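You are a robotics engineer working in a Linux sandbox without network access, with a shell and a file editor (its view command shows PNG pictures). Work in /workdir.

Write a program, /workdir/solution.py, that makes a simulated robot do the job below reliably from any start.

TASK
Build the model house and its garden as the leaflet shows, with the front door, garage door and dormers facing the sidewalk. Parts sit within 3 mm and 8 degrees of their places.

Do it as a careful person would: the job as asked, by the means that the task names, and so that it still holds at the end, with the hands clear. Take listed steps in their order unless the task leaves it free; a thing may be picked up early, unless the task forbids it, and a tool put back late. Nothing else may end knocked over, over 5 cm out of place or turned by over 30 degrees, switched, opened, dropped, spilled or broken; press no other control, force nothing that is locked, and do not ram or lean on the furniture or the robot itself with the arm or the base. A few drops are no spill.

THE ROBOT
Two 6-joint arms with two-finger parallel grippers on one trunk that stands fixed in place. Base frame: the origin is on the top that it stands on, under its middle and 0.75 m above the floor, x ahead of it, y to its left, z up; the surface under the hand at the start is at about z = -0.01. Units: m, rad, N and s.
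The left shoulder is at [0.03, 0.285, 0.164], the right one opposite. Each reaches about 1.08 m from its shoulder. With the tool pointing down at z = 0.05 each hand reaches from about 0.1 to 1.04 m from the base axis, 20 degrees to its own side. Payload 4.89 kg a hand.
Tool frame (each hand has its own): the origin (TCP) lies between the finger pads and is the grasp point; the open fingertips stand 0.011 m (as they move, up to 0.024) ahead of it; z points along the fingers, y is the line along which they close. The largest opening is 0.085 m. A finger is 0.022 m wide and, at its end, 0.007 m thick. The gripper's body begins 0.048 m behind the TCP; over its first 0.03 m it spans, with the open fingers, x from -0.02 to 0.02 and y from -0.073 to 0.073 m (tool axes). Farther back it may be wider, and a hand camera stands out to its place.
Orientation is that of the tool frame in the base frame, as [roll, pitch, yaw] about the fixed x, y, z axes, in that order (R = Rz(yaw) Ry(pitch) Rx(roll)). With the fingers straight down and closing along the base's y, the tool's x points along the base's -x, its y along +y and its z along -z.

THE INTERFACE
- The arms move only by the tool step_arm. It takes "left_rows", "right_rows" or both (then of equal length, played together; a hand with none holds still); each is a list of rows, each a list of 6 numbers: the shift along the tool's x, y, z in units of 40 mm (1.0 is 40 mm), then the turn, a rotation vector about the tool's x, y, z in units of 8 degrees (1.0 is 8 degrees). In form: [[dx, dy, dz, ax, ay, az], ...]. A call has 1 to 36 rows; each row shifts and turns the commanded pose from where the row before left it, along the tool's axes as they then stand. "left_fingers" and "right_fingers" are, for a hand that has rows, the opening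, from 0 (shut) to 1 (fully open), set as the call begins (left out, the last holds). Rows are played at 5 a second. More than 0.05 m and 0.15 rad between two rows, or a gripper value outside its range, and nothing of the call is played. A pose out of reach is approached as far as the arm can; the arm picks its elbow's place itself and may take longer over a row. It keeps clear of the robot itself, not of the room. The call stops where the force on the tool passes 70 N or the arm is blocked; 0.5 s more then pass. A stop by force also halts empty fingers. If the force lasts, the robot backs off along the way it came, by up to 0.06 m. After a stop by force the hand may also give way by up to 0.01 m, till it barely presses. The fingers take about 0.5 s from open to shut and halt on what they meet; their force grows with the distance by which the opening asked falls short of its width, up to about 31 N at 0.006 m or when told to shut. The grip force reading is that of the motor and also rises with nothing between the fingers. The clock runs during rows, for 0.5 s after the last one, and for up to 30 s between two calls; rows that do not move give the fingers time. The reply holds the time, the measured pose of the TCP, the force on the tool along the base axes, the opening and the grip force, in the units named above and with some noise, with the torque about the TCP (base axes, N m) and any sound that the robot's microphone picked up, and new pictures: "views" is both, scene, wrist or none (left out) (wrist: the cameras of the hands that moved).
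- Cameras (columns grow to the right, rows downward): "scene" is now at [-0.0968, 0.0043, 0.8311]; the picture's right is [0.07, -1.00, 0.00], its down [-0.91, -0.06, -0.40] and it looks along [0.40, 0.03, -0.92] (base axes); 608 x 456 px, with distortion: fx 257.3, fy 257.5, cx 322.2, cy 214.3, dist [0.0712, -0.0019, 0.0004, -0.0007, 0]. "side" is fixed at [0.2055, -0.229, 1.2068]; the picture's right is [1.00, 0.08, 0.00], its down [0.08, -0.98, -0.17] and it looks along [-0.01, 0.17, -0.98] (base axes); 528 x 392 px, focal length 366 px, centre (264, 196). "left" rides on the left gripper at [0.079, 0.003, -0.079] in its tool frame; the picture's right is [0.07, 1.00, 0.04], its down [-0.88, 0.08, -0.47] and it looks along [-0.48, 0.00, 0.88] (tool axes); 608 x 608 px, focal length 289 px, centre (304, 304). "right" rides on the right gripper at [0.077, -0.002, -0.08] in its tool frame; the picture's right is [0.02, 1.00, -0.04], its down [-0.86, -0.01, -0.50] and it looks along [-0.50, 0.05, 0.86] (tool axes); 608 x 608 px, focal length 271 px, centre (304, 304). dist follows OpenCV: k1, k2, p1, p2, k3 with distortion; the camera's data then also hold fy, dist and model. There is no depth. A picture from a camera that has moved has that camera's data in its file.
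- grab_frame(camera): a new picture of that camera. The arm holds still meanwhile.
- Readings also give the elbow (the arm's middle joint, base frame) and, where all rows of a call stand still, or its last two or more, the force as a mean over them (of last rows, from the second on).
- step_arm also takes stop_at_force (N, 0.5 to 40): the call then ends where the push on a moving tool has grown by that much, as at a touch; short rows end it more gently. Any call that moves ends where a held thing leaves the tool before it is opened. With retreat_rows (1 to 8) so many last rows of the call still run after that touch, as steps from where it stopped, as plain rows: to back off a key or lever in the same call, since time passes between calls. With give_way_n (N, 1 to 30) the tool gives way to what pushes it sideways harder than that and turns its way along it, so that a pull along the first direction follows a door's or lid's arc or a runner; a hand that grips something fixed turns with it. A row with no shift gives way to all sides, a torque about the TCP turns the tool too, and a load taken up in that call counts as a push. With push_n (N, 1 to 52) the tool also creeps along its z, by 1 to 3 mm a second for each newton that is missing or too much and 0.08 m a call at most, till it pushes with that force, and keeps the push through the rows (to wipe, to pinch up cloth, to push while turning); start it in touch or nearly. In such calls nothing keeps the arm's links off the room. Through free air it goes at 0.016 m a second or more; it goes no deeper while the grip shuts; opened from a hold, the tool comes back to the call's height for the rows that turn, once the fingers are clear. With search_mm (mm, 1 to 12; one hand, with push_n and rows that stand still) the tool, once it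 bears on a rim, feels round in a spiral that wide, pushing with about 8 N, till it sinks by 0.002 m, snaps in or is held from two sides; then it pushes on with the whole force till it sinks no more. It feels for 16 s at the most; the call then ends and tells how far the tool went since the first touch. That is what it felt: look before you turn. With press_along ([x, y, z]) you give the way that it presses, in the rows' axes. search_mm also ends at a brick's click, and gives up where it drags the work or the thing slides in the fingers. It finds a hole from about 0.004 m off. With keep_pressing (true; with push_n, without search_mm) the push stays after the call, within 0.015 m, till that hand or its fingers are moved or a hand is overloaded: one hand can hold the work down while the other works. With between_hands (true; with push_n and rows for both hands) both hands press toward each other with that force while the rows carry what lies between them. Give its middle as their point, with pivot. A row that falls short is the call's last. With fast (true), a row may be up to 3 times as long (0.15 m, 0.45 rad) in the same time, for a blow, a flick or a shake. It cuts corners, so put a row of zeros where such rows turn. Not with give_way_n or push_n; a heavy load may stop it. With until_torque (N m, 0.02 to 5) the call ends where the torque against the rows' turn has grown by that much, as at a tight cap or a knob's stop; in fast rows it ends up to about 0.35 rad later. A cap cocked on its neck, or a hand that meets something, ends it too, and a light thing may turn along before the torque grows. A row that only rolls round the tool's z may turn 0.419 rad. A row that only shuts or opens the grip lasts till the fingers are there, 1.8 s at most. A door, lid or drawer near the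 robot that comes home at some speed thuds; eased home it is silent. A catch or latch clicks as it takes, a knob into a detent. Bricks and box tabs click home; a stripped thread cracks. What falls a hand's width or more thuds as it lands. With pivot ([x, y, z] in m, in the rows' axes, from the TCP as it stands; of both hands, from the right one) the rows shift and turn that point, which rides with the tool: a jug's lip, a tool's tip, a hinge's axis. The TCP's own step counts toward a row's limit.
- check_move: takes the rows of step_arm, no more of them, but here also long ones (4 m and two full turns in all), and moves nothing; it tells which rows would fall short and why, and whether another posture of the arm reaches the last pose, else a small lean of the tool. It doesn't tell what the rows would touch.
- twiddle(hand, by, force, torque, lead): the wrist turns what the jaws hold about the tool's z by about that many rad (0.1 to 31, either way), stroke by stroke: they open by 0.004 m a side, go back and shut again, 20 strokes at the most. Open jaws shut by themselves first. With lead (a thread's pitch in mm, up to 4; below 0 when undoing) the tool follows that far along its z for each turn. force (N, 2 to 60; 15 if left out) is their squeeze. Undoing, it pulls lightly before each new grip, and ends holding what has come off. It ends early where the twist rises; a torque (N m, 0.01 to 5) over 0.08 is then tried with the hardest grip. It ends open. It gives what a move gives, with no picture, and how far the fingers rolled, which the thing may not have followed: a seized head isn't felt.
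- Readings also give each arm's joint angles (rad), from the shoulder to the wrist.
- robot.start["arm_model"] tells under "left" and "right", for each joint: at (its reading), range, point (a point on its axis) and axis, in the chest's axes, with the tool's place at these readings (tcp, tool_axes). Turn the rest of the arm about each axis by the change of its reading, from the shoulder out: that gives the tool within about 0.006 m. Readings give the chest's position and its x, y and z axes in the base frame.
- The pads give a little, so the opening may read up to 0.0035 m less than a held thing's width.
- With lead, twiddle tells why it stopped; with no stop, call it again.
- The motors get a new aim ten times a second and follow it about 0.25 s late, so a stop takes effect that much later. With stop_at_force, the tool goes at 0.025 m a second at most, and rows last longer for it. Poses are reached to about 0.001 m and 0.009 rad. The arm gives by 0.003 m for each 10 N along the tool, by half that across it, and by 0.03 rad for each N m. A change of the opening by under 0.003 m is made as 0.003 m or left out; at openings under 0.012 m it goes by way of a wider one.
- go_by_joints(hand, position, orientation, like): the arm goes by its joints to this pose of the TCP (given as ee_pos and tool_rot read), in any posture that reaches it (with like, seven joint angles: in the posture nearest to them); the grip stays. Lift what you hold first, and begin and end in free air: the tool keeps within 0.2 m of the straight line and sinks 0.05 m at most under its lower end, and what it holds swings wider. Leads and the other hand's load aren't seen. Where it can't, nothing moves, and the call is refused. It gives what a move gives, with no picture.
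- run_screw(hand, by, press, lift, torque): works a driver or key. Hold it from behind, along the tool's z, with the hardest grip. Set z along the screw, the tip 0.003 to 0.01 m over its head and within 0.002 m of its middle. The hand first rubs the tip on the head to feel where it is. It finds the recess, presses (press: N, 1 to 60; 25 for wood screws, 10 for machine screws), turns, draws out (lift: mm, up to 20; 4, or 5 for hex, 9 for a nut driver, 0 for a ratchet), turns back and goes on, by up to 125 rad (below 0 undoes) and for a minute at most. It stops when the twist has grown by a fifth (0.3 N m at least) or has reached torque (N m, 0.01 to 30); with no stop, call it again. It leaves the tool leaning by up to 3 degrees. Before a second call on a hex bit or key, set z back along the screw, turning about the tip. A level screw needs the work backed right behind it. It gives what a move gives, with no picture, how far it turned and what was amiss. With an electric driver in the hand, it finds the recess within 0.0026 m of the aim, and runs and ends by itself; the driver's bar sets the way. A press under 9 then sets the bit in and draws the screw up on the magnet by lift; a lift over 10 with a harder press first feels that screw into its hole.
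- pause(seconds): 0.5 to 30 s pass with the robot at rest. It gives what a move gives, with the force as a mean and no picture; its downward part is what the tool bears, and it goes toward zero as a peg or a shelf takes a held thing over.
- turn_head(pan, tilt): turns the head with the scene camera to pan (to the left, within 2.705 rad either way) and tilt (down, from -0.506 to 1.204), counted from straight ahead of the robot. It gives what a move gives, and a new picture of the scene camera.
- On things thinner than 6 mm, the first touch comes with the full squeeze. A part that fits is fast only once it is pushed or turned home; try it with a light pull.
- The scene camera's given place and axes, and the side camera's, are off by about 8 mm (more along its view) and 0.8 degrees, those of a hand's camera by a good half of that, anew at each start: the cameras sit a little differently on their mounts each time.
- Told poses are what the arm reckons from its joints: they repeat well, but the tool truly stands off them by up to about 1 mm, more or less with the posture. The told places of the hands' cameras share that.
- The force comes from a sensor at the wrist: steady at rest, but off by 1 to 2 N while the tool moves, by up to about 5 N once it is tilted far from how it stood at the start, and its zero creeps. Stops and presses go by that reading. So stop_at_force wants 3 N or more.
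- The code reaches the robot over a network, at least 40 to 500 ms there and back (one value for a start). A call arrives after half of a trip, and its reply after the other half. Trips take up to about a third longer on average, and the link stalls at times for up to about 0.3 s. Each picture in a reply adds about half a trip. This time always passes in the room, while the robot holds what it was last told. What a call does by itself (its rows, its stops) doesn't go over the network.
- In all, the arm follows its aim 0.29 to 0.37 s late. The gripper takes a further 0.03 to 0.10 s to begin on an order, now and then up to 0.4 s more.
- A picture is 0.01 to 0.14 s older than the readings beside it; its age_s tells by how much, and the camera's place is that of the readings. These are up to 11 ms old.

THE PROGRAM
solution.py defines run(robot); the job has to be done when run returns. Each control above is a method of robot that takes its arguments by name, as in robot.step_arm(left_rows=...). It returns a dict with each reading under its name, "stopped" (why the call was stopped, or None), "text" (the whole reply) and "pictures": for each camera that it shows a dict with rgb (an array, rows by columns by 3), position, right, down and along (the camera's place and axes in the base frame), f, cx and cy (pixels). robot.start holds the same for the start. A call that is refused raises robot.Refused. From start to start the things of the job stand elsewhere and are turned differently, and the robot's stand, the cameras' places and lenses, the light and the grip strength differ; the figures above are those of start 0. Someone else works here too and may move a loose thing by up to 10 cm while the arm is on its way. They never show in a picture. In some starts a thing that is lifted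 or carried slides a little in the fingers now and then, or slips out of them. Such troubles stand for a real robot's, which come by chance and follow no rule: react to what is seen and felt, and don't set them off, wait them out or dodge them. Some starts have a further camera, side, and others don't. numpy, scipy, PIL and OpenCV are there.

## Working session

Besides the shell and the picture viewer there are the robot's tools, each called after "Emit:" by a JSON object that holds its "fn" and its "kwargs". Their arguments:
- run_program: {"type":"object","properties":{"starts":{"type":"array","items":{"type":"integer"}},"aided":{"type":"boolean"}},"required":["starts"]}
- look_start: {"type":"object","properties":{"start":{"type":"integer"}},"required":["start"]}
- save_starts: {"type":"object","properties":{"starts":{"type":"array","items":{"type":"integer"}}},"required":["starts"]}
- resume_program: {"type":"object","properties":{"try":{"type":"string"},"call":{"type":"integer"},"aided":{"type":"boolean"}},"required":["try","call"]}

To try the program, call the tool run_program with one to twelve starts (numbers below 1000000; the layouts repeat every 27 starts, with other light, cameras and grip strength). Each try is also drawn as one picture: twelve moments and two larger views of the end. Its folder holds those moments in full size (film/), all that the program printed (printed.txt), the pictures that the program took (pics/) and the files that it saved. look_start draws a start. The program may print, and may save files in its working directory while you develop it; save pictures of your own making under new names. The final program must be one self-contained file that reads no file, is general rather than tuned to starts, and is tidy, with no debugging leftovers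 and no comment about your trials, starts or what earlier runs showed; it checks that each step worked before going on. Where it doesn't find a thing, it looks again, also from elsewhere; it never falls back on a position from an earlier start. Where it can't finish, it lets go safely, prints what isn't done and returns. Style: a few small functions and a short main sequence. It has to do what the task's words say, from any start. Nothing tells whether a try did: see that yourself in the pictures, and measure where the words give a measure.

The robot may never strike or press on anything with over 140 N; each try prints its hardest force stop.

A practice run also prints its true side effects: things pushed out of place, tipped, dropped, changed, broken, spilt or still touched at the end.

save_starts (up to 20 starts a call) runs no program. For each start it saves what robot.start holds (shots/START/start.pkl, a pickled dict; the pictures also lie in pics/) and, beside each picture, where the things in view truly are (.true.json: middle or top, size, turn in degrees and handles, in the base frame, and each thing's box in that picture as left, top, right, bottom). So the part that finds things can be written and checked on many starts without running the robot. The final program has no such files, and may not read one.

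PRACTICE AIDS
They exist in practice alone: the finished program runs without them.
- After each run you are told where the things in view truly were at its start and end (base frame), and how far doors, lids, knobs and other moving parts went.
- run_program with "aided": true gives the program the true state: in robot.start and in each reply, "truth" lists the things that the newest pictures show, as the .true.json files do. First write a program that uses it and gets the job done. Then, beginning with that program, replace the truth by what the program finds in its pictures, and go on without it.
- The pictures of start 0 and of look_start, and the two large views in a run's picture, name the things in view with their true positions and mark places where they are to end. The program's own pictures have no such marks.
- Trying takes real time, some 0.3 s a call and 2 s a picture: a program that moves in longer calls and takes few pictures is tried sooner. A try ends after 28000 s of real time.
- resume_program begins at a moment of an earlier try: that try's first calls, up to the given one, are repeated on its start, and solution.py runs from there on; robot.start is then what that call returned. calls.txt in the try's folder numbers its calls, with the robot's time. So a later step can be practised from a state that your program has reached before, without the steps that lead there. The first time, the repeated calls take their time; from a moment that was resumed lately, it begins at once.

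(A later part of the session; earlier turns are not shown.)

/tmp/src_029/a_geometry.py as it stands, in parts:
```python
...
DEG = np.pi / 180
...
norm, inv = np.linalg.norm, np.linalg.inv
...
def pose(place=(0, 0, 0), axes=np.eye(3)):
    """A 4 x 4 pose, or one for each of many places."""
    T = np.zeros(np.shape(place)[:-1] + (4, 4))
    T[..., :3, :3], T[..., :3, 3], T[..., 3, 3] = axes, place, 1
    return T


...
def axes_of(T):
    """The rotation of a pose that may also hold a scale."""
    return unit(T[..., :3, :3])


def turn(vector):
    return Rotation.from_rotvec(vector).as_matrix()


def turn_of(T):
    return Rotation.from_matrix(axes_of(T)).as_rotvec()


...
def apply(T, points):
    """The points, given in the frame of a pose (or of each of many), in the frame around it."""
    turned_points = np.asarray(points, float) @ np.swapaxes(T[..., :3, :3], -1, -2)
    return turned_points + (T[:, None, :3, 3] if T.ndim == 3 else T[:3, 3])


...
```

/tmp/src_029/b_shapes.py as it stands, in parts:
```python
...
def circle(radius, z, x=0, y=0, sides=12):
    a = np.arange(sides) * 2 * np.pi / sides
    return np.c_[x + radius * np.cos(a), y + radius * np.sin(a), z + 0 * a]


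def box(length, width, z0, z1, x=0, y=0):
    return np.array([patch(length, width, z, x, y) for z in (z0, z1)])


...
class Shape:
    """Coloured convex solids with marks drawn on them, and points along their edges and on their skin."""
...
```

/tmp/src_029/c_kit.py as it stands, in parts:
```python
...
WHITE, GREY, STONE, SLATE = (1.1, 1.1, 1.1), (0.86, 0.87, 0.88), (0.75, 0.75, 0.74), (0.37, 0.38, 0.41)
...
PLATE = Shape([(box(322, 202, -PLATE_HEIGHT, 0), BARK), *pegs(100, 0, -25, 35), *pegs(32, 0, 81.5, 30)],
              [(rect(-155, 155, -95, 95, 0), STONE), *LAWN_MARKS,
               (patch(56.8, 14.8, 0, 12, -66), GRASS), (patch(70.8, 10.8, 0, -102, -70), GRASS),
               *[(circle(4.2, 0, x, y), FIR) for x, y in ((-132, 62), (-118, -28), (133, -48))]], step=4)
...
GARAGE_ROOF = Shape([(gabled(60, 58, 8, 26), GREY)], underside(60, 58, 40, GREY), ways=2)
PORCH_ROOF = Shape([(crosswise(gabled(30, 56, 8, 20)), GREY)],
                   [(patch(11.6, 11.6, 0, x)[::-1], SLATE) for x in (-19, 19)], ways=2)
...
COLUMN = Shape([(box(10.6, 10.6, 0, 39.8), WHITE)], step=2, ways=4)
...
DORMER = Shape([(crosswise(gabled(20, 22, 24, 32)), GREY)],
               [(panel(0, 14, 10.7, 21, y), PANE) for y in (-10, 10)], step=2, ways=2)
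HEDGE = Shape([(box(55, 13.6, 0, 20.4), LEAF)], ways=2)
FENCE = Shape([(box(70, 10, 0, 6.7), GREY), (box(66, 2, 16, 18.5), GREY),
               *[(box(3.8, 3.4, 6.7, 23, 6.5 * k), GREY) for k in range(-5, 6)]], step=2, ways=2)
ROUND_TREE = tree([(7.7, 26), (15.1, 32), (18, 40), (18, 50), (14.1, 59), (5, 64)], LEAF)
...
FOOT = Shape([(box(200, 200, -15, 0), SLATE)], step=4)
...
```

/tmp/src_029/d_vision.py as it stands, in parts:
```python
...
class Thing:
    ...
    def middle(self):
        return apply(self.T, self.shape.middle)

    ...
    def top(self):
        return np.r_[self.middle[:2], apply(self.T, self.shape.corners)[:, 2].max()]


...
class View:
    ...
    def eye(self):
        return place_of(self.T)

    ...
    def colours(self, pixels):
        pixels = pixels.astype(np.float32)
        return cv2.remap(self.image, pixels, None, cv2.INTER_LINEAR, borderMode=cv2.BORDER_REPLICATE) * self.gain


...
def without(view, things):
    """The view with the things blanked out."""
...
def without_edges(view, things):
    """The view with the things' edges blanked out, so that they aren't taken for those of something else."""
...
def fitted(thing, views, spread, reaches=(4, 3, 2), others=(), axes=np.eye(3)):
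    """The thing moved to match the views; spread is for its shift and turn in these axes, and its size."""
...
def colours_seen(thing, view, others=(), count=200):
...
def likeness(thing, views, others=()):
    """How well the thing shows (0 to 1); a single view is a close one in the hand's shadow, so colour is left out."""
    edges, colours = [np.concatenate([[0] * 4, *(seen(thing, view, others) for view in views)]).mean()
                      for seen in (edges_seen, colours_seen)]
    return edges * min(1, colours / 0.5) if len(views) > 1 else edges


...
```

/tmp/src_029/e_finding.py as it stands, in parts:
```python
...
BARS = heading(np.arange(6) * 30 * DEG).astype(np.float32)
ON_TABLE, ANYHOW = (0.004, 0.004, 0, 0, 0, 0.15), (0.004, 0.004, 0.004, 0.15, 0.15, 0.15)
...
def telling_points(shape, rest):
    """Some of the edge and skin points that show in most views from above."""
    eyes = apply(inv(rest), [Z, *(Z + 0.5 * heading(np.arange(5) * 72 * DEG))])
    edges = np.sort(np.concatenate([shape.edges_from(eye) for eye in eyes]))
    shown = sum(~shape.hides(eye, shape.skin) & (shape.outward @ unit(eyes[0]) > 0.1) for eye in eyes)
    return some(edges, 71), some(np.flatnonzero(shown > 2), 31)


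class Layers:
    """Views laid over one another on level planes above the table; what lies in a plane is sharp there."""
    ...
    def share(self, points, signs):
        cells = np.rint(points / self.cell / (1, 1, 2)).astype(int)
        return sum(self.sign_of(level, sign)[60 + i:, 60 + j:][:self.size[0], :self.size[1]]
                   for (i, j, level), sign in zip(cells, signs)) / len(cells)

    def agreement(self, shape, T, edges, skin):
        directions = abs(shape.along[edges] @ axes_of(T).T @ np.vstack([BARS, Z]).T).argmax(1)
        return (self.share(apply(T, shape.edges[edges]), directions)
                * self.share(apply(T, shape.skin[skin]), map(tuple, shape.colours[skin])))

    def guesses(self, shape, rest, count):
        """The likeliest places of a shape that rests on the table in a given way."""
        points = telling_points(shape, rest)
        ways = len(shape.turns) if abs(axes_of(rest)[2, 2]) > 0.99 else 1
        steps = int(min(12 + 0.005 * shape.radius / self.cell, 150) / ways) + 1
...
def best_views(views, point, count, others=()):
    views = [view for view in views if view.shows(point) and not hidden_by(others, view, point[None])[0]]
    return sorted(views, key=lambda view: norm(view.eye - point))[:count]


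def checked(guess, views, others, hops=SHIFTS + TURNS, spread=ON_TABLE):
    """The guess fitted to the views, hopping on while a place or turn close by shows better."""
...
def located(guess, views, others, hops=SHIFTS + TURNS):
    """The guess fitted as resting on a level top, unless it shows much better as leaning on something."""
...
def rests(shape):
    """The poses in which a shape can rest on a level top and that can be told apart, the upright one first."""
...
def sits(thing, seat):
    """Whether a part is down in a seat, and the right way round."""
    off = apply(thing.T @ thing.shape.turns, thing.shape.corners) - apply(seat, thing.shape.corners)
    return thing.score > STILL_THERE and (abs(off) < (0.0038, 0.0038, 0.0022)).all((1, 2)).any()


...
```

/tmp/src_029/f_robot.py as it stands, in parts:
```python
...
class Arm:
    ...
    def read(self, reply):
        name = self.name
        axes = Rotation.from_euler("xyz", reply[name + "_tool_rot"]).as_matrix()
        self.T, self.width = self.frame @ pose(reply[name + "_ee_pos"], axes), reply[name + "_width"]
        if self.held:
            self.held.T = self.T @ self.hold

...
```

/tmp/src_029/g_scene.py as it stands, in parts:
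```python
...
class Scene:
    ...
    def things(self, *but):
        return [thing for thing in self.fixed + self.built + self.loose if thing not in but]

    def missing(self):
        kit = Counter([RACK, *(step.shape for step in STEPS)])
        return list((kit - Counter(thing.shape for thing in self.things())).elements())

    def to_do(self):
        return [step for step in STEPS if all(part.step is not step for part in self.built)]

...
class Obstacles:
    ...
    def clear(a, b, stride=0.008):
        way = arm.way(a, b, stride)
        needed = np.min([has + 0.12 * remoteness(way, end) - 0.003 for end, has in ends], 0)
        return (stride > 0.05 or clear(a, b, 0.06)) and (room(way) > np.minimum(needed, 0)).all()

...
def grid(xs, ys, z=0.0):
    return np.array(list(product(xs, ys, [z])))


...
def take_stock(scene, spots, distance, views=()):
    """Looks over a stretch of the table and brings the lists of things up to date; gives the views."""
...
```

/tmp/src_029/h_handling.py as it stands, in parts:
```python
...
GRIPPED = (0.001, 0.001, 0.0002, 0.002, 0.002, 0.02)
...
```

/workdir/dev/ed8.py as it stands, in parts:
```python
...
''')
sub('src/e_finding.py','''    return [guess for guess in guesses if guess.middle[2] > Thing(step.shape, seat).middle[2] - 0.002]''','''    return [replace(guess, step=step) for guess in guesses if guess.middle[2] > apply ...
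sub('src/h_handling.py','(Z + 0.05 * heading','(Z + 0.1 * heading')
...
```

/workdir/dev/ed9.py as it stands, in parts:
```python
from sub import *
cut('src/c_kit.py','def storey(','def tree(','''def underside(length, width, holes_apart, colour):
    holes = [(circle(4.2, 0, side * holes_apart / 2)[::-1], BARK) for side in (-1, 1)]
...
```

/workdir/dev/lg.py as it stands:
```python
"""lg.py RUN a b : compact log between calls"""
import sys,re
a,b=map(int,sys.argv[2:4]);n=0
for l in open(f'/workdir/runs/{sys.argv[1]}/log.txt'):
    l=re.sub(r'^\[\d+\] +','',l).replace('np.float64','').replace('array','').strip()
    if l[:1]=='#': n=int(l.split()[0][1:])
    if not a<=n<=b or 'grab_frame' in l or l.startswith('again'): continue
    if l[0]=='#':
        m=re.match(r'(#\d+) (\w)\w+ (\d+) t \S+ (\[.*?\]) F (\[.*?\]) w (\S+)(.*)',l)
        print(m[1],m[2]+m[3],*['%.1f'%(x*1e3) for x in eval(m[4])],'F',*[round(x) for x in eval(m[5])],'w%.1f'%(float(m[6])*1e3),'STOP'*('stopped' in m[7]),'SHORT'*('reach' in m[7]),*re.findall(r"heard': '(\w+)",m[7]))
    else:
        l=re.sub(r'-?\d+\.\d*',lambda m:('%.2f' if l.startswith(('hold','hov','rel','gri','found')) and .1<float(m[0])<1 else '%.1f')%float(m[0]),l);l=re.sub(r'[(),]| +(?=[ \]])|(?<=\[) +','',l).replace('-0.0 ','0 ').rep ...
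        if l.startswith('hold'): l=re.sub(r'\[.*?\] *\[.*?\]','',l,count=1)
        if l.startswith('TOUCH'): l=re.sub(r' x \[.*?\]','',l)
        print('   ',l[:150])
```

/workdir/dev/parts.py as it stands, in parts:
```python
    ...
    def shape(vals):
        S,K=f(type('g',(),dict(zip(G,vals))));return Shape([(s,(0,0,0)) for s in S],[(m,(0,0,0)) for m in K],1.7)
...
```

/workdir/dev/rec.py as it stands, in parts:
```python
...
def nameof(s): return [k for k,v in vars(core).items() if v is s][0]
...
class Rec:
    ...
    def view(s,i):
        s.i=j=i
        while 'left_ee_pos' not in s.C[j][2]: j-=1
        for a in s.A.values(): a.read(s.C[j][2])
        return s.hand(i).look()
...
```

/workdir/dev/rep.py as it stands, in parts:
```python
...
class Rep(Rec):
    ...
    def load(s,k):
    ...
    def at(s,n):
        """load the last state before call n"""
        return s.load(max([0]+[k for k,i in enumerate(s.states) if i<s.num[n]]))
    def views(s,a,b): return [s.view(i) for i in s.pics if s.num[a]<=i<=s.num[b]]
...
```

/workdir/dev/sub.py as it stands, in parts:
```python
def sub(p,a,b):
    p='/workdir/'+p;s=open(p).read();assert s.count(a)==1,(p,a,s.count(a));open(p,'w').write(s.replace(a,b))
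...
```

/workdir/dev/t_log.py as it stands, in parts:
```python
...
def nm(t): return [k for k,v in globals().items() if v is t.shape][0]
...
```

View /workdir/view/a.png

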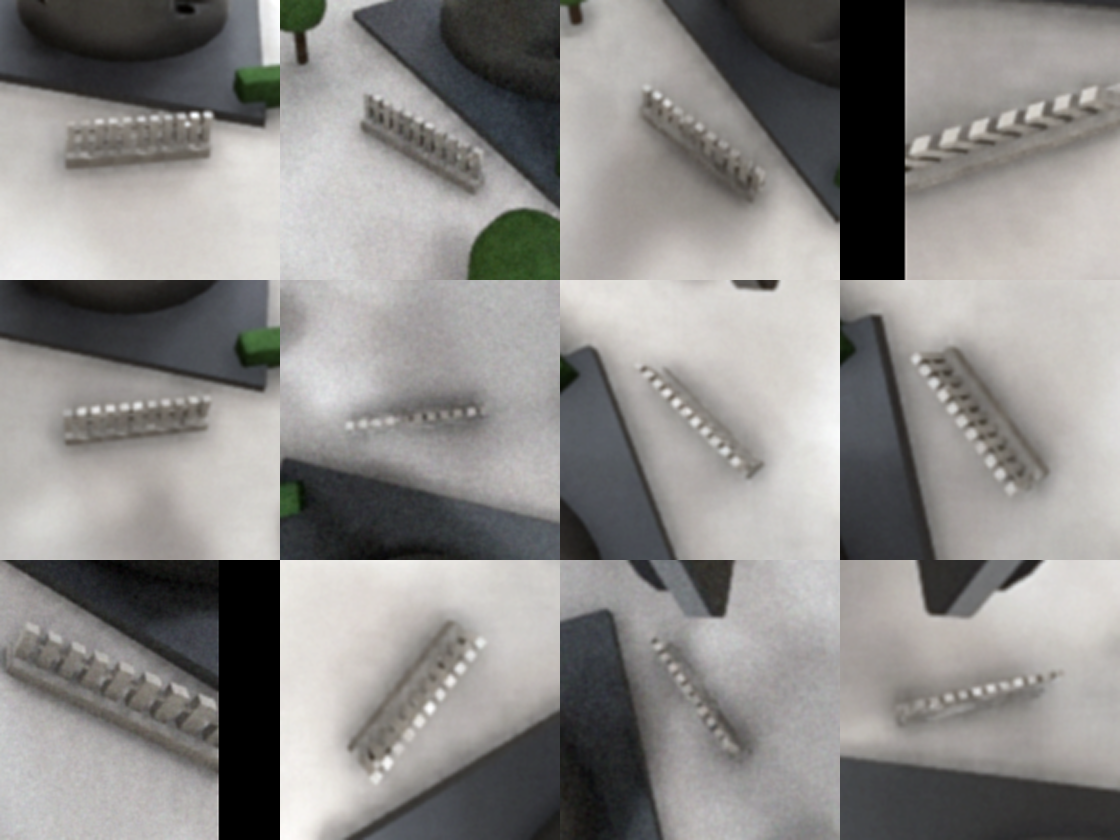

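```bash
cd /workdir/dev; cat > q37.py <<'EOF'
from rep import *
r=Rep('029_start250');k=[k for k,i in enumerate(r.states) if any(n=='FENCE' for n,T in r.C[i][1]['things'][2])][0]
r.load(k);sc=r.scene;F=[t for t in sc.loose if t.shape is FENCE][0]
for a,b,st in ((1,120,0),(120,205,0),(205,221,0),(683,780,None),(781,870,None)):
    r.load(0) if st==0 else r.at(a)
    V=r.views(a,b);known=sc.things();W=[without_edges(v,known) for v in V]
    t=checked(F,W,known,[]);bv=best_views(W,F.top,7,known)
    print(a,b,len(V),'true pose score',t.score,(t.middle-F.middle)*1e3,[(round(norm(v.eye-F.top),2),round(likeness(t,[v],known),2),round(fitted(t,[v],ON_TABLE,others=known).score,2)) for v in bv])
    region=sc.top*(X+Y)+sc.table*Z;level=region[0,2]
    L=Layers([without(v,[x for x in known if x.top[2]>level+.008 and x.shape is not FOOT]) for v in W],region)
    for g in L.guesses(FENCE,pose(axes=np.eye(3)*sc.scale)@rests(FENCE)[0],6):
        c=located(g,W,known)
        print('   ',((g.middle-F.middle)@axes_of(F.T)*1e3).round(1),(turn_of(g.T@inv(F.T))/DEG)[2].round(),'->',round(c.score,2),((c.middle-F.middle)@axes_of(F.T)*1e3).round(1),(turn_of(c.T@inv(F.T))/DEG).round())
EOF
python3 q37.py
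```

```text
1 120 53 true pose score 0.565702724841383 [-0.038 -0.048  0.   ] [(np.float64(0.24), np.float64(0.67), np.float64(0.71)), (np.float64(0.3), np.float64(0.5), np.float64(0.5)), (np.float64(0.3), np.float64(0.55), np.float64(0.58)), (np.float64(0.3), np.float64(0.6), np.float64(0.62)), (np.float64(0.31), np.float64(0.56), np.float64(0.58)), (np.float64(0.33), np.float64(0.63), np.float64(0.64)), (np.float64(0.34), np.float64(0.45), np.float64(0.47))]
    [  2.8 254.6   0. ] -19.0 -> 0.19 [  0.9 252.9   0. ] [  0.   0. -19.]
    [ 31.1 244.6   0. ] -19.0 -> 0.29 [ 29.9 234.7 -12.9] [  1. -10. -19.]
    [ 489.8 -596.2   -0. ] -101.0 -> 0.22 [ 489.2 -596.5    0. ] [  -0.   -0. -101.]
    [ 14.6 250.4   0. ] -19.0 -> 0.19 [ 13.5 248.5   0. ] [  0.   0. -19.]
    [ 42.9 240.4   0. ] -19.0 -> 0.18 [ 42.7 238.2   0. ] [  0.   0. -19.]
    [ 487.1 -611.2   -0. ] -101.0 -> 0.21 [ 486.8 -610.9   -0. ] [  -0.   -0. -102.]
120 205 39 true pose score 0.6207674932719359 [-0.018 -0.26   0.   ] [(np.float64(0.26), np.float64(0.61), np.float64(0.62)), (np.float64(0.26), np.float64(0.73), np.float64(0.74)), (np.float64(0.32), np.float64(0.62), np.float64(0.62)), (np.float64(0.36), np.float64(0.57), np.float64(0.65)), (np.float64(0.38), np.float64(0.46), np.float64(0.52))]
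    [ 355.2 -339.2    0. ] 58.0 -> 0.23 [ 355.4 -338.8    0. ] [ 0.  0. 59.]
    [ 255.7 -373.     0. ] -28.0 -> 0.56 [ 252.4 -362.   -14.2] [  6.  14. -30.]
    [ 269.  -380.4    0. ] -28.0 -> 0.2 [ 269.4 -380.3    0. ] [  0.   0. -27.]
    [ 242.4 -365.7    0. ] -28.0 -> 0.21 [ 242.3 -365.7    0. ] [  0.   0. -29.]
    [ 361.7 -328.3    0. ] 58.0 -> 0.22 [ 361.3 -328.4    0. ] [ 0.  0. 59.]
    [ 38.2 242.1   0. ] -15.0 -> 0.2 [ 37.9 240.9   0. ] [  0.   0. -17.]
205 221 6 true pose score 0.6390105892333439 [-0.019  0.187  0.   ] [(np.float64(0.24), np.float64(0.6), np.float64(0.6)), (np.float64(0.24), np.float64(0.68), np.float64(0.7)), (np.float64(0.25), np.float64(0.67), np.float64(0.67)), (np.float64(0.25), np.float64(0.58), np.float64(0.57))]
    [101.9  92.3   0. ] -109.0 -> 0.28 [102.3  92.5   0. ] [  -0.   -0. -110.]
    [109.6 121.4   0. ] 66.0 -> 0.31 [113.9 127.1  -6.5] [-8.  3. 71.]
    [45.7  0.8  0. ] -3.0 -> 0.33 [46.  -0.3  0. ] [ 0.  0. -0.]
    [175.9 -13.4   0. ] 30.0 -> 0.17 [175.8 -13.5   0. ] [ 0.  0. 30.]
    [ 44.5 -25.3   0. ] -69.0 -> 0.21 [ 43.6 -21.   -2.1] [ -3.   9. -63.]
    [128.  46.  -0.] 62.0 -> 0.15 [128.   45.7  -0. ] [ 0.  0. 62.]
683 780 44 true pose score 0.6426482178647639 [0.132 0.101 0.   ] [(np.float64(0.21), np.float64(0.66), np.float64(0.67)), (np.float64(0.26), np.float64(0.7), np.float64(0.7)), (np.float64(0.28), np.float64(0.56), np.float64(0.59)), (np.float64(0.29), np.float64(0.61), np.float64(0.62)), (np.float64(0.29), np.float64(0.73), np.float64(0.73)), (np.float64(0.34), np.float64(0.58), np.float64(0.62)), (np.float64(0.36), np.float64(0.57), np.float64(0.57))]
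    [-12.2 257.2   0. ] -15.0 -> 0.29 [-12.3 255.4   0. ] [  0.   0. -18.]
    [ 19.3 248.7   0. ] -19.0 -> 0.26 [ 18.7 248.9   0. ] [  0.   0. -20.]
    [  5.2 253.7   0. ] -19.0 -> 0.25 [  4.5 253.9   0. ] [  0.   0. -20.]
    [ 173.5 -328.1   -0. ] -32.0 -> 0.24 [ 174.2 -327.6   -0. ] [  0.   0. -31.]
    [ 513.  -845.7    0. ] -28.0 -> 0.26 [ 511.2 -852.8   -7.7] [  3. -29. -26.]
    [ 151.6 -315.    -0. ] -32.0 -> 0.23 [ 152.2 -314.4   -0. ] [  0.   0. -32.]
781 870 33 true pose score 0.5495050227813102 [-0.006 -0.095  0.   ] [(np.float64(0.23), np.float64(0.58), np.float64(0.59)), (np.float64(0.27), np.float64(0.62), np.float64(0.64)), (np.float64(0.27), np.float64(0.56), np.float64(0.55)), (np.float64(0.29), np.float64(0.04), np.float64(0.04)), (np.float64(0.31), np.float64(0.66), np.float64(0.68)), (np.float64(0.37), np.float64(0.65), np.float64(0.67)), (np.float64(0.43), np.float64(0.54), np.float64(0.55))]
    [ 396.  -268.8    0. ] 58.0 -> 0.18 [ 395.8 -268.7    0. ] [ 0.  0. 58.]
    [ 388.6 -282.1    0. ] 58.0 -> 0.26 [ 383.2 -278.5   -1.1] [-11.   9.  60.]
    [-11.3 259.5   0. ] -19.0 -> 0.27 [-12.1 259.7   0. ] [  0.   0. -20.]
    [  0.5 255.4   0. ] -19.0 -> 0.28 [ -0.2 255.5   0. ] [  0.   0. -19.]
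    [ 375.6 -304.     0. ] 58.0 -> 0.55 [ 369.8 -296.2  -11.8] [-17.   6.  61.]
    [ 411.5 -239.8   -0. ] 62.0 -> 0.15 [ 411.4 -239.8   -0. ] [ 0.  0. 62.]
```

```bash
cd /workdir/dev; cat > q38.py <<'EOF'
from rep import *
r=Rep('029_start250');k=[k for k,i in enumerate(r.states) if any(n=='FENCE' for n,T in r.C[i][1]['things'][2])][0]
r.load(k);sc=r.scene;F=[t for t in sc.loose if t.shape is FENCE][0]
r.load(0)
V=r.views(1,120);known=sc.things();W=[without_edges(v,known) for v in V]
region=sc.top*(X+Y)+sc.table*Z;level=region[0,2]
L=Layers([without(v,[x for x in known if x.top[2]>level+.008 and x.shape is not FOOT]) for v in W],region)
rest=pose(axes=np.eye(3)*sc.scale)@rests(FENCE)[0];e,s=telling_points(FENCE,rest)
E=[];C=[]
for k in range(45):
    T=pose(axes=turn(k*4*DEG*Z))@rest
    d=abs(FENCE.along[e]@axes_of(T).T@np.vstack([BARS,Z]).T).argmax(1)
    E.append(L.share(apply(T,FENCE.edges[e]),d));C.append(L.share(apply(T,FENCE.skin[s]),map(tuple,FENCE.colours[s])))
E=np.array(E);C=np.array(C);S=(E*C).max(0);w=(E*C).argmax(0)[None]
E,C=[np.take_along_axis(x,w,0)[0] for x in (E,C)]
i,j=((F.middle-L.origin)/L.cell)[:2].round().astype(int);print(S[i-2:i+3,j-2:j+3].round(2),E[i,j],C[i,j],S.max(),np.bincount(d))
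ims=[np.clip(L.layers[2][...,:3],0,255)]+[np.dstack([np.clip(x*255,0,255)]*3) for x in (S/S.max(),E/E.max(),C)]
ims=[cv2.circle(np.ascontiguousarray(x.astype('u1')),(int(j),int(i)),18,(255,0,0),1)[::-1,::-1] for x in ims]
cv2.imwrite('../view/a.png',cv2.resize(np.vstack([np.hstack(ims[:2]),np.hstack(ims[2:])]),None,fx=1.3,fy=1.3)[...,::-1])
EOF
python3 q38.py
```

```text
[[0.15 0.15 0.15 0.16 0.16]
 [0.16 0.17 0.17 0.17 0.17]
 [0.17 0.18 0.19 0.19 0.17]
 [0.19 0.18 0.18 0.17 0.16]
 [0.17 0.15 0.16 0.16 0.16]] 0.3501834 0.53804296 0.25077003 [26  0  0 10  0  0 35]
```

View /workdir/view/a.png

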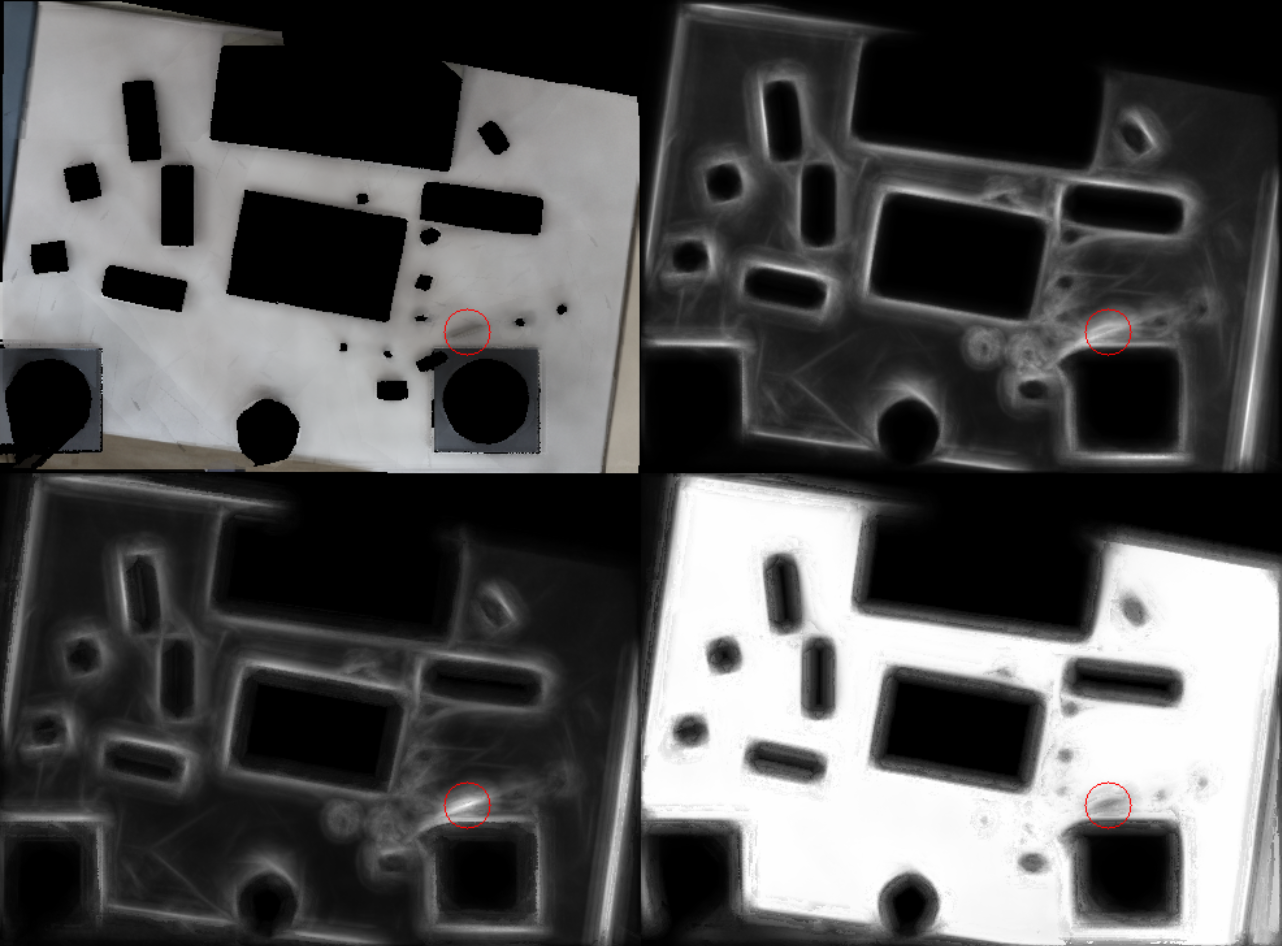

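```bash
cd /workdir/dev; cat > q39.py <<'EOF'
from rep import *
def go(run):
    r=Rep(run,1500 if '250' in run else 330);r.load(0);sc=r.scene;things=list(sc.loose)
    if FENCE in sc.missing():
        k=[k for k,i in enumerate(r.states) if any(n=='FENCE' for n,T in r.C[i][1]['things'][2])][0]
        r.load(k);things+=[t for t in sc.loose if t.shape is FENCE];r.load(0)
    V=[r.view(i) for i in r.pics if i<min(r.states[0],125)];del r.C
    pale=[t for t in things if t.shape in (FENCE,COLUMN,DORMER,PORCH_ROOF,GARAGE_ROOF)]
    known=sc.fixed+sc.built+[t for t in things if t not in pale];W=[without_edges(v,known) for v in V]
    region=sc.top*(X+Y)+sc.table*Z;level=region[0,2]
    L=Layers([without(v,[x for x in known if x.top[2]>level+.008 and x.shape is not FOOT]) for v in W],region)
    G=np.dstack(np.meshgrid(*map(np.arange,L.size),indexing='ij'))*L.cell+L.origin[:2]
    far=np.all([norm(G-t.middle[:2],axis=2)>.06 for t in pale],0)*L.inside;out=''
    for sh in (FENCE,COLUMN,DORMER,PORCH_ROOF,GARAGE_ROOF):
        rest=pose(axes=np.eye(3)*sc.scale)@rests(sh)[0];e,s=telling_points(sh,rest);ways=len(sh.turns)
        steps=int(min(12+.005*sh.radius/L.cell,150)/ways)+1;S=np.zeros((3,*L.size))
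        for k in range(steps):
            T=pose(axes=turn(k*360/ways/steps*DEG*Z))@rest
            d=abs(sh.along[e]@axes_of(T).T@np.vstack([BARS,Z]).T).argmax(1);E=L.share(apply(T,sh.edges[e]),d)
            up=np.maximum(sh.outward[s]@axes_of(T)[2],0).round(1)[:,None]
            for n,f in enumerate((1,.85,.65+.35*up)):
                S[n]=np.maximum(S[n],E*L.share(apply(T,sh.skin[s]),map(tuple,sh.colours[s]*f)))
        L.maps.clear()
        out+=' %s '%nameof(sh)[:3]+'/'.join('%.1f'%(min([x[norm(G-t.middle[:2],axis=2)<.006].max() for t in pale if t.shape is sh],default=0)/(x*far).max()) for x in S)
    print(run,out,flush=True)
for run in sys.argv[1:]: go(run)
EOF
(python3 q39.py 029_start{250,249,248,247,246,245,244,243} & python3 q39.py 028_start{240,241,242,239} 025_start{226,227,229,230}; wait)
```

```text
028_start240  FEN 1.1/1.3/1.1 COL 2.1/1.9/2.1 DOR 1.6/1.7/1.6 POR 1.8/2.0/1.8 GAR 1.3/1.4/1.4
029_start250  FEN 0.8/1.1/0.8 COL 2.1/2.0/2.1 DOR 1.9/1.9/1.9 POR 2.5/2.3/2.5 GAR 2.5/2.2/2.4
028_start241  FEN 1.4/1.3/1.4 COL 1.8/1.7/1.8 DOR 2.1/2.4/2.2 POR 1.7/1.7/1.7 GAR 2.1/2.0/2.1
029_start249  FEN 0.8/1.0/0.8 COL 1.6/1.6/1.6 DOR 1.8/2.1/2.0 POR 1.6/1.6/1.6 GAR 2.1/2.2/2.1
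028_start242  FEN 1.4/1.5/1.4 COL 2.4/2.0/2.4 DOR 1.9/2.0/1.9 POR 1.7/1.7/1.7 GAR 1.7/1.6/1.7
029_start248  FEN 1.5/1.6/1.5 COL 2.4/2.3/2.4 DOR 2.1/2.1/2.1 POR 1.8/1.3/1.7 GAR 2.6/2.3/2.5
028_start239  FEN 1.6/1.6/1.6 COL 1.7/1.5/1.7 DOR 1.9/1.6/1.8 POR 2.1/2.0/2.1 GAR 2.0/1.9/2.0
029_start247  FEN 1.1/1.4/1.1 COL 1.1/1.1/1.1 DOR 2.1/2.2/2.1 POR 2.3/2.7/2.4 GAR 2.0/2.4/2.2
025_start226  FEN 1.4/1.6/1.4 COL 1.6/1.6/1.6 DOR 2.0/2.0/2.0 POR 2.1/2.2/2.1 GAR 2.7/2.7/2.7
029_start246  FEN 1.3/1.3/1.3 COL 1.7/1.6/1.7 DOR 1.6/1.7/1.7 POR 2.0/2.0/2.0 GAR 2.6/2.5/2.7
025_start227  FEN 1.3/1.4/1.3 COL 1.9/1.7/1.9 DOR 1.3/1.3/1.3 POR 1.9/2.0/1.9 GAR 1.2/1.6/1.4
029_start245  FEN 1.5/1.5/1.5 COL 2.6/2.3/2.6 DOR 2.2/2.2/2.2 POR 2.2/2.4/2.3 GAR 2.3/2.4/2.4
025_start229  FEN 1.6/1.5/1.6 COL 2.2/1.8/2.2 DOR 2.0/2.0/2.0 POR 1.8/1.7/1.8 GAR 2.0/1.7/1.9
029_start244  FEN 1.7/1.5/1.7 COL 2.4/2.2/2.4 DOR 1.9/1.9/1.9 POR 1.5/1.7/1.6 GAR 2.0/2.2/2.1
025_start230  FEN 1.4/1.5/1.4 COL 1.8/1.7/1.8 DOR 1.7/1.7/1.7 POR 2.0/2.0/2.0 GAR 1.7/1.8/1.7
029_start243  FEN 1.8/1.7/1.8 COL 1.8/1.2/1.8 DOR 1.8/1.8/1.8 POR 1.6/1.7/1.6 GAR 2.0/2.1/2.0
```

```bash
cd /workdir/dev; python3 - <<'EOF'
s=open('q39.py').read()
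s=s.replace('''            for n,f in enumerate((1,.85,.65+.35*up)):
                S[n]=np.maximum(S[n],E*L.share(apply(T,sh.skin[s]),map(tuple,sh.colours[s]*f)))
''','''            C=L.share(apply(T,sh.skin[s]),map(tuple,sh.colours[s]*(.86 if sh is FENCE else 1)))
            parts=[(L.share(apply(T,sh.edges[e[d==g]]),d[d==g]),(d==g).mean()) for g in set(d)]
            for n,x in enumerate((E,np.prod([p**w for p,w in parts],0),sum(w*np.sqrt(p) for p,w in parts)**2)):
                S[n]=np.maximum(S[n],x*C)
''')
open('q39.py','w').write(s)
EOF
(python3 q39.py 029_start{250,249,248,247,246,245,244,243} & python3 q39.py 028_start{240,241,242,239} 025_start{226,227,229,230}; wait)
```

```text
028_start240  FEN 1.3/1.7/1.4 COL 2.1/2.2/2.1 DOR 1.6/1.9/1.8 POR 1.8/2.1/2.0 GAR 1.3/1.9/1.7
029_start250  FEN 1.0/1.3/1.2 COL 2.1/2.6/2.4 DOR 1.9/2.3/2.2 POR 2.5/3.0/2.8 GAR 2.5/2.8/2.8
028_start241  FEN 1.3/2.0/1.6 COL 1.8/2.0/1.9 DOR 2.1/2.4/2.3 POR 1.7/1.9/1.9 GAR 2.1/2.4/2.3
029_start249  FEN 1.0/1.4/1.1 COL 1.6/2.0/1.8 DOR 1.8/2.4/2.2 POR 1.6/2.1/2.1 GAR 2.1/2.7/2.7
029_start248  FEN 1.6/2.0/1.8 COL 2.4/2.9/2.6 DOR 2.1/2.7/2.4 POR 1.8/2.0/1.9 GAR 2.6/2.7/2.6
028_start242  FEN 1.5/1.8/1.7 COL 2.4/2.4/2.4 DOR 1.9/2.1/2.0 POR 1.7/1.8/1.7 GAR 1.7/1.8/1.8
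028_start239  FEN 1.6/2.1/1.9 COL 1.7/2.3/1.9 DOR 1.9/2.7/2.2 POR 2.1/2.4/2.3 GAR 2.0/2.2/2.1
029_start247  FEN 1.3/1.7/1.5 COL 1.1/1.5/1.3 DOR 2.1/2.6/2.5 POR 2.3/2.6/2.5 GAR 2.0/2.0/2.0
025_start226  FEN 1.6/2.0/1.8 COL 1.6/2.0/1.9 DOR 2.0/2.4/2.3 POR 2.1/2.4/2.2 GAR 2.7/2.7/2.7
029_start246  FEN 1.3/1.8/1.4 COL 1.7/2.5/2.0 DOR 1.6/2.2/2.1 POR 2.0/2.2/2.1 GAR 2.6/2.8/2.8
025_start227  FEN 1.4/2.0/1.6 COL 1.9/3.0/2.2 DOR 1.3/2.3/1.7 POR 1.9/3.2/2.5 GAR 1.2/1.8/1.6
029_start245  FEN 1.5/2.1/1.7 COL 2.6/2.9/2.8 DOR 2.2/2.5/2.4 POR 2.2/2.8/2.8 GAR 2.3/2.7/2.6
025_start229  FEN 1.5/1.9/1.7 COL 2.2/2.6/2.5 DOR 2.0/2.4/2.2 POR 1.8/2.4/2.2 GAR 2.0/2.4/2.2
029_start244  FEN 1.5/2.0/1.7 COL 2.4/3.1/2.9 DOR 1.9/2.7/2.2 POR 1.5/1.8/1.8 GAR 2.0/2.1/2.0
025_start230  FEN 1.5/1.9/1.8 COL 1.8/2.3/2.0 DOR 1.7/2.1/1.9 POR 2.0/2.1/2.1 GAR 1.7/1.9/1.8
029_start243  FEN 1.7/2.1/1.9 COL 1.8/1.9/1.9 DOR 1.8/2.3/2.2 POR 1.6/2.1/1.8 GAR 2.0/2.2/2.1
```

```bash
cd /workdir/dev; python3 - <<'EOF'
from sub import *
sub('src/e_finding.py','''    def agreement(self, shape, T, edges, skin):
        directions = abs(shape.along[edges] @ axes_of(T).T @ np.vstack([BARS, Z]).T).argmax(1)
        return (self.share(apply(T, shape.edges[edges]), directions)
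                * self.share(apply(T, shape.skin[skin]), map(tuple, shape.colours[skin])))
''','''    def agreement(self, shape, T, edges, skin):
        """High where the shape's colours show, and its edges of every direction."""
        directions = abs(shape.along[edges] @ axes_of(T).T @ np.vstack([BARS, Z]).T).argmax(1)
        score = self.share(apply(T, shape.skin[skin]), map(tuple, shape.colours[skin]))
        for direction, count in Counter(directions).items():
            points = apply(T, shape.edges[edges[directions == direction]])
            score *= (self.share(points, [direction] * count) + 0.003) ** (count / len(edges))
        return score
''')
sub('src/c_kit.py','''FENCE = Shape([(box(70, 10, 0, 6.7), GREY), (box(66, 2, 16, 18.5), GREY),
               *[(box(3.8, 3.4, 6.7, 23, 6.5 * k), GREY)''','''FENCE = Shape([(box(70, 10, 0, 6.7), STONE), (box(66, 2, 16, 18.5), STONE),
               *[(box(3.8, 3.4, 6.7, 23, 6.5 * k), STONE)''')
EOF
cat > q40.py <<'EOF'
"""regression: plate guess + survey on recorded views"""
from rep import *
for run in sys.argv[1:]:
    r=Rep(run,330);r.load(0);sc=r.scene;old=list(sc.loose);V=[r.view(i) for i in r.pics if i<min(r.states[0],125)]
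    L=Layers(V[:1],grid((0,.7),(-.5,.5),-.005),.006,sight=.6);g=L.guesses(PLATE,pose(.018*Z,np.eye(3)*.001),1)[0];P=sc.built[0]
    sc.loose=[];n=[];core.look_at=lambda s,spots,*a:(n.append(len(spots)),V)[1];sc.unknown=.1
    t=time.process_time();take_stock(sc,sc.top,.28)
    off=[(nm(t),round(t.score,2)) for t in sc.loose if not any(sits(t,o.T) for o in old if o.shape is t.shape)]
    print(run,'plate',((g.middle-P.middle)*1e3).round(),(turn_of(g.T@inv(P.T))[2]/DEG).round(),round(colours_seen(g,V[0]).mean(),2),'missing',[nameof(s) for s in sc.missing()],'other',off,'closer',n.count(1),'fence',[round(t.score,2) for t in old+sc.loose if t.shape is FENCE],'%.0fs'%(time.process_time()-t),flush=True)
EOF
(python3 q40.py 029_start{250,249,248,247,246,245,244,243} & python3 q40.py 028_start{240,241,242,239} 025_start{226,227,229,230}; wait) | sed 's/np.float64//g'
```

```text
028_start240 plate [ 1.  3. -1.] -0.0 0.67 missing [] other [] closer 1 fence [1, (0.64)] 57s
029_start250 plate [4. 1. 1.] 0.0 0.72 missing [] other [('FENCE', (0.57))] closer 1 fence [(0.57)] 86s
028_start241 plate [ 16. -20.  -6.] -3.0 0.65 missing [] other [] closer 1 fence [1, (0.61)] 70s
029_start249 plate [-0. 11.  5.] -1.0 0.64 missing [] other [] closer 0 fence [1, (0.63)] 55s
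028_start242 plate [  4. -13.  -4.] 0.0 0.74 missing [] other [] closer 0 fence [1, (0.65)] 27s
029_start248 plate [ 8. -3. -3.] 1.0 0.77 missing [] other [] closer 0 fence [1, (0.64)] 45s
028_start239 plate [ 6. -6.  1.] 3.0 0.72 missing [] other [('RACK', (0.83))] closer 0 fence [1, (0.67)] 49s
029_start247 plate [ 9. -0. -5.] 0.0 0.72 missing [] other [] closer 0 fence [1, (0.69)] 23s
029_start246 plate [-2.  3.  4.] -1.0 0.76 missing [] other [] closer 0 fence [1, (0.72)] 23s
025_start226 plate [5. 0. 2.] -1.0 0.76 missing [] other [] closer 1 fence [1, (0.67)] 51s
029_start245 plate [-1. -4.  2.] -4.0 0.67 missing [] other [] closer 0 fence [1, (0.7)] 24s
029_start244 plate [ 6. -0. -3.] 0.0 0.79 missing [] other [] closer 0 fence [1, (0.72)] 25s
029_start243 plate [ 1. -0.  4.] 3.0 0.77 missing [] other [] closer 0 fence [1, (0.78)] 30s
025_start227 plate [ 8.  1. -5.] -1.0 0.71 missing [] other [] closer 2 fence [1, (0.71)] 85s
025_start229 plate [ 1. -2.  3.] 2.0 0.77 missing [] other [] closer 0 fence [1, (0.65)] 25s
025_start230 plate [ 8. -5. -5.] -2.0 0.74 missing [] other [] closer 0 fence [1, (0.65)] 23s
```

```bash
cd /workdir/dev; (timeout 500 python3 q31.py 2>&1 | cut -c1-260) & cat > q41.py <<'EOF'
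from rep import *
r=Rep('029_start247');sc=r.scene
for k,i in enumerate(r.states):
    d,P=r.load(k);G=[t for t in sc.built if t.shape is GARAGE_ROOF]
    if not G: continue
    G=G[0];inv_={v:k for k,v in r.num.items()};o=[]
    for p in P:
        v=r.view(p)
        if best_views([v],G.top,1,sc.things(G)) and norm(v.eye-G.top)<.35: o.append('%d:%.2f'%(inv_[p],fitted(G,[v],GRIPPED,others=sc.things(G)).score))
    print(sc.to_do()[0].name if sc.to_do() else '',*o)
EOF
python3 q41.py; wait
```

```text
left column 246:0.80 248:0.84 254:0.79
right column 265:0.90 267:0.87 270:0.88 273:0.92
porch roof 284:0.69 292:0.81
upper floor 300:0.06 302:0.26 308:0.57
main roof 320:0.46 329:0.63 331:0.71 333:0.65
chimney 341:0.95 343:0.95 346:0.94 349:0.95
left dormer
left dormer 358:0.93 360:0.93 362:0.94 364:0.89 366:0.94 368:0.91
left dormer 376:0.89 378:0.89 381:0.87 384:0.86 387:0.83 390:0.85 393:0.86 396:0.86 399:0.86 402:0.86 405:0.90 409:0.83 411:0.84
right dormer 418:0.76 421:0.74
right dormer 448:0.78 450:0.78 453:0.86 457:0.77 459:0.77 461:0.69
hedge
fence
cypress
left round tree
right round tree 553:0.50 555:0.51 557:0.30 559:0.37 561:0.55
019_start213 402 ['found HEDGE 0.87 inf [ 371.04 -427.85    2.21] [-0.    1.    0.05]'] missing [] closer 0 4s
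019_start213 456 ['found HEDGE 0.65 inf [257.92 -30.88  19.76] [0. 1. 0.]'] missing [] closer 0 14s
019_start213 521 ['found HEDGE 0.84 inf [314.89 222.68   3.08] [ 0.01  1.   -0.01]'] missing [] closer 0 4s
019_start213 548 ['found HEDGE 0.92 inf [315.04 223.     3.42] [ 0.    1.   -0.03]'] missing [] closer 0 5s
019_start190 462 [] missing ['DORMER'] closer 1 9s
019_start196 284 ['found COLUMN 0.84 inf [ 130.48 -128.95   -0.71] [0. 1. 0.]'] missing [] closer 0 8s
019_start190 1 ['found PORCH_ROOF 0.62 inf [ 632.71 -258.12    7.91] [0. 0. 1.]', 'found GARAGE_ROOF 0.61 inf [263.94 431.84  10.86] [0. 0. 1.]'] missing [] closer 0 25s
019_start192 1 ['found COLUMN 0.6 inf [ 355.61 -339.01    9.96] [0. 0. 1.]'] missing [] closer 1 62s
019_start196 1 ['found DORMER 0.61 inf [ 287.03 -299.68    9.66] [0. 0. 1.]'] missing [] closer 0 26s
```

```bash
cd /workdir/dev; cat core.py; python3 lg.py 029_start247 461 553 | grep -v -E "grab_frame|hold|hover" | cut -c1-150 | head -90; grep -n -E "DORMER" ../runs/019_start190/log.txt | tail -12 | cut -c1-150
```

```text
import glob as _g, os as _o
for _f in sorted(_g.glob('/workdir/src/*.py')): exec(compile(open(_f).read(),_f,'exec'))
    ===== hedge
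#462 l21 582.4 532.6 60.7 F -1 0 0 w25.6  
#464 l12 581.8 532.7 31.2 F 0 -1 1 w25.6  
#465 l5 581.8 532.7 31.2 F 0 -1 1 w13.7  
    gripped 0.76 [-0.1 0.27 0.0] 13.7 13.3
#467 l4 581.6 532.4 52.0 F -1 1 0 w13.7  
#468 l29 243.7 71.7 81.2 F -1 0 0 w13.7  
#470 l17 244.8 70.8 54.1 F -1 -1 1 w13.7  
    TOUCH hedge 0 left 10.6 drop [0.0] off [-0.3 0.5 10.4] seat [-0.3 0 -0.1] aside [0 0 0.0] left
#472 l9 243.9 70.0 50.2 F -1 0 0 w13.7  
#473 l12 243.9 70.9 43.8 F -1 -1 2 w13.7 STOP 
    TOUCH hedge 1 left -1.0 drop [0.0] off [-0.6 -0.3 -1.0] seat [-0.5 0.2 0.3] aside [0 0 0.0] left
#475 l5 243.9 70.9 43.8 F -2 0 1 w19.9  
#476 l5 243.8 70.7 73.7 F -1 -1 0 w19.9  
    released HEDGE True 0.63 [-0.9 -0.7 -0.0] [0 0 -0.0]
    ===== fence
#478 l3 243.6 71.1 79.2 F 0 -1 0 w19.9  
#479 l22 154.6 -170.2 60.5 F -2 0 1 w14.7  
#481 l12 154.7 -170.0 31.2 F -2 -1 0 w14.7  
#482 l5 154.7 -170.0 31.2 F -2 -1 0 w2.7  
    gripped 0.69 [0.1 0.34 -0.0] 2.7 3.3
#484 l4 154.8 -170.0 51.5 F -1 -1 0 w2.7  
#485 l24 250.4 181.6 63.7 F -1 -1 1 w2.7  
#487 l13 250.5 181.7 53.6 F -2 0 1 w2.7  
    TOUCH fence 0 left 10.2 drop [0.0] off [0.2 -0.4 10.0] seat [-0.3 0.2 -0.0] aside [0 0 0.0] left
#489 l9 251.6 181.7 50.7 F -1 0 1 w2.7  
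#490 l13 250.8 181.7 44.0 F -1 0 2 w2.7 STOP 
    TOUCH fence 1 left 0.2 drop [0.0] off [0.1 -0.2 0.2] seat [-0.3 0.1 0.2] aside [0 0 0.0] left
#492 l5 250.8 181.7 44.0 F -1 -1 1 w8.0  
#493 l5 250.5 181.6 79.2 F -1 -1 0 w8.0  
    released FENCE True 0.77 [0.17 0 0.0] [0 0 -0.4]
    ===== cypress
#495 l36 -115.6 838.3 334.1 F -1 0 1 w8.0  
#496 l8 -308.2 727.5 353.2 F -1 0 0 w8.0  
#497 r36 466.6 -330.0 268.1 F 0 1 0 w33.6  
#498 r7 467.4 -330.0 108.4 F 0 1 0 w33.6  
#500 r18 467.1 -330.1 54.1 F 0 1 0 w33.6  
#501 r5 466.6 -330.3 54.3 F 0 1 0 w21.2  
    gripped 0.89 [0.64 -0.2 0.0] 21.2 21.3
#503 r4 466.2 -330.1 74.2 F 0 1 0 w21.2  
#504 r27 381.2 198.5 144.6 F 0 1 0 w21.2  
#506 r27 382.8 197.7 77.2 F 0 1 0 w21.2  
    TOUCH cypress 0 left 17.1 drop [0.0] off [1.0 1.0 16.7] seat [0 0.1 0.3] aside [0 0 0.0] right
#508 r9 381.8 198.8 74.2 F 0 1 0 w21.2  
#509 r19 382.2 199.2 60.2 F 0 2 0 w21.2 STOP 
    TOUCH cypress 1 left 0 drop [0.0] off [-0.6 0.1 0.0] seat [0.1 0.1 -0.2] aside [0 0 0.0] right
#511 r5 382.2 199.2 60.2 F 0 1 0 w27.3  
#512 r10 381.8 198.8 149.4 F 0 1 0 w27.3  
    released CYPRESS True 0.84 [-0.3 -0.2 -0.0] [0 0 -0.0]
    ===== left round tree
#514 r36 129.5 -857.5 355.0 F 0 1 0 w27.3  
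#515 r14 -311.5 -724.5 356.8 F 0 1 0 w27.3  
#516 l36 384.1 424.7 92.8 F 0 0 1 w46.8  
#517 l1 384.1 424.7 92.9 F 0 0 1 w46.8  
#519 l14 385.3 426.0 56.4 F 0 -1 1 w46.8  
#520 l5 385.0 425.9 56.3 F 0 -1 1 w34.9  
    gripped 0.86 [-0.2 0.66 0.1] 34.9 34.9
#522 l4 385.1 425.9 76.9 F 0 0 0 w34.9  
#523 l18 292.1 193.7 91.8 F -1 0 1 w34.9  
#525 l14 294.9 193.5 79.1 F 0 -1 1 w34.9  
    TOUCH left round tree 0 left 16.9 drop [0.0] off [0.1 0.9 16.5] seat [-0.2 -0.1 0.5] aside [0 0 0.0] left
#527 l9 293.9 193.4 76.2 F 0 -2 1 w34.9  
#528 l19 294.0 193.4 62.1 F -1 0 1 w34.9 STOP 
    TOUCH left round tree 1 left -0.7 drop [0.0] off [0.2 0.1 -0.7] seat [-0.2 -0.2 0.4] aside [0 0 0.0] left
#530 l5 294.0 193.3 62.1 F -1 -1 1 w41.2  
#531 l6 293.3 193.5 102.1 F -1 0 0 w41.2  
    released ROUND_TREE True 0.46 [0.40 0 -0.0] [0 0 -0.0]
    ===== right round tree
#533 l36 -124.9 827.2 330.0 F -1 0 0 w41.2  
#534 l8 -307.6 729.3 351.3 F -1 0 0 w41.2  
#535 r36 460.0 -249.4 342.2 F 0 1 0 w47.3  
#536 r9 461.0 -249.4 93.0 F 0 1 0 w47.3  
#538 r14 460.1 -249.4 57.4 F 0 1 0 w47.3  
#539 r5 460.2 -249.4 57.5 F 0 1 0 w34.9  
    gripped 0.86 [-0.2 -0.4 0.1] 34.9 34.9
#541 r5 460.0 -249.5 87.6 F 1 1 -1 w34.9  
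#542 r17 249.9 -48.8 92.6 F 0 1 0 w34.9  
#544 r14 250.2 -48.7 79.8 F -1 1 0 w34.9  
    TOUCH right round tree 0 left 16.7 drop [0.0] off [-0.1 0.1 16.3] seat [0.2 -0.1 -0.2] aside [0 0 0.0] right
#546 r9 250.2 -48.9 77.7 F 0 1 1 w34.9  
#547 r20 250.2 -48.7 63.4 F 0 1 1 w34.9 STOP 
    TOUCH right round tree 1 left 0.1 drop [0.0] off [0 0.3 0.1] seat [0.2 -0.1 -0.0] aside [0 0 0.0] right
#549 r5 250.2 -48.6 63.4 F 0 1 0 w40.3  
#550 r6 250.3 -48.7 103.3 F 0 1 0 w40.3  
    released ROUND_TREE True 0.59 [-0.1 0.1 -0.0] [0 0 -0.0]
#552 r11 230.1 58.3 173.1 F 0 1 -1 w85.3  
670:[130] again DORMER False 0.7632921427611593 [-0.3115  0.0728  0.    ] [ 0.      0.     -0.9259]
683:[134] closer DORMER False 0.46561822746881015 [-0.7986  0.3402  0.    ] [  0.       0.     -88.7473]
694:[138] closer DORMER False 0.4734690951254757 [0.7628 0.3074 0.    ] [  0.       0.     178.1192]
695:[141] found DORMER 0.7036666988280388 inf [ 407.7836 -224.1902    7.9089] [0. 1. 0.]
726:[146] again DORMER True 0.8124065937360567 [ 0.2312 -6.3573  5.7715] [  3.7177 -24.9551  -0.4573]
727:[146] STRUCK DORMER
752:[165] found DORMER 0.8295435424493238 inf [327.1778  76.9474 111.5928] [-0.0065  0.4262  0.9046]
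791:[170] again DORMER True 0.745352131253636 [ 0.2748  0.2625 -0.    ] [ 0.      0.     -0.1773]
831:[178] again DORMER True 0.7121671423257512 [ 0.0249  0.7212 -0.    ] [0.   0.   0.75]
832:[178] again DORMER True 0.731200091719727 [ 0.2088  0.6472 -0.    ] [-0.      0.     -0.6146]
1082:[209] again DORMER True 0.7222427909184012 [-0.0072  0.592  -0.    ] [-0.      0.      0.5563]
1083:[209] again DORMER True 0.7371082370597277 [ 0.2096  0.6096 -0.    ] [ 0.      0.     -0.8776]
```

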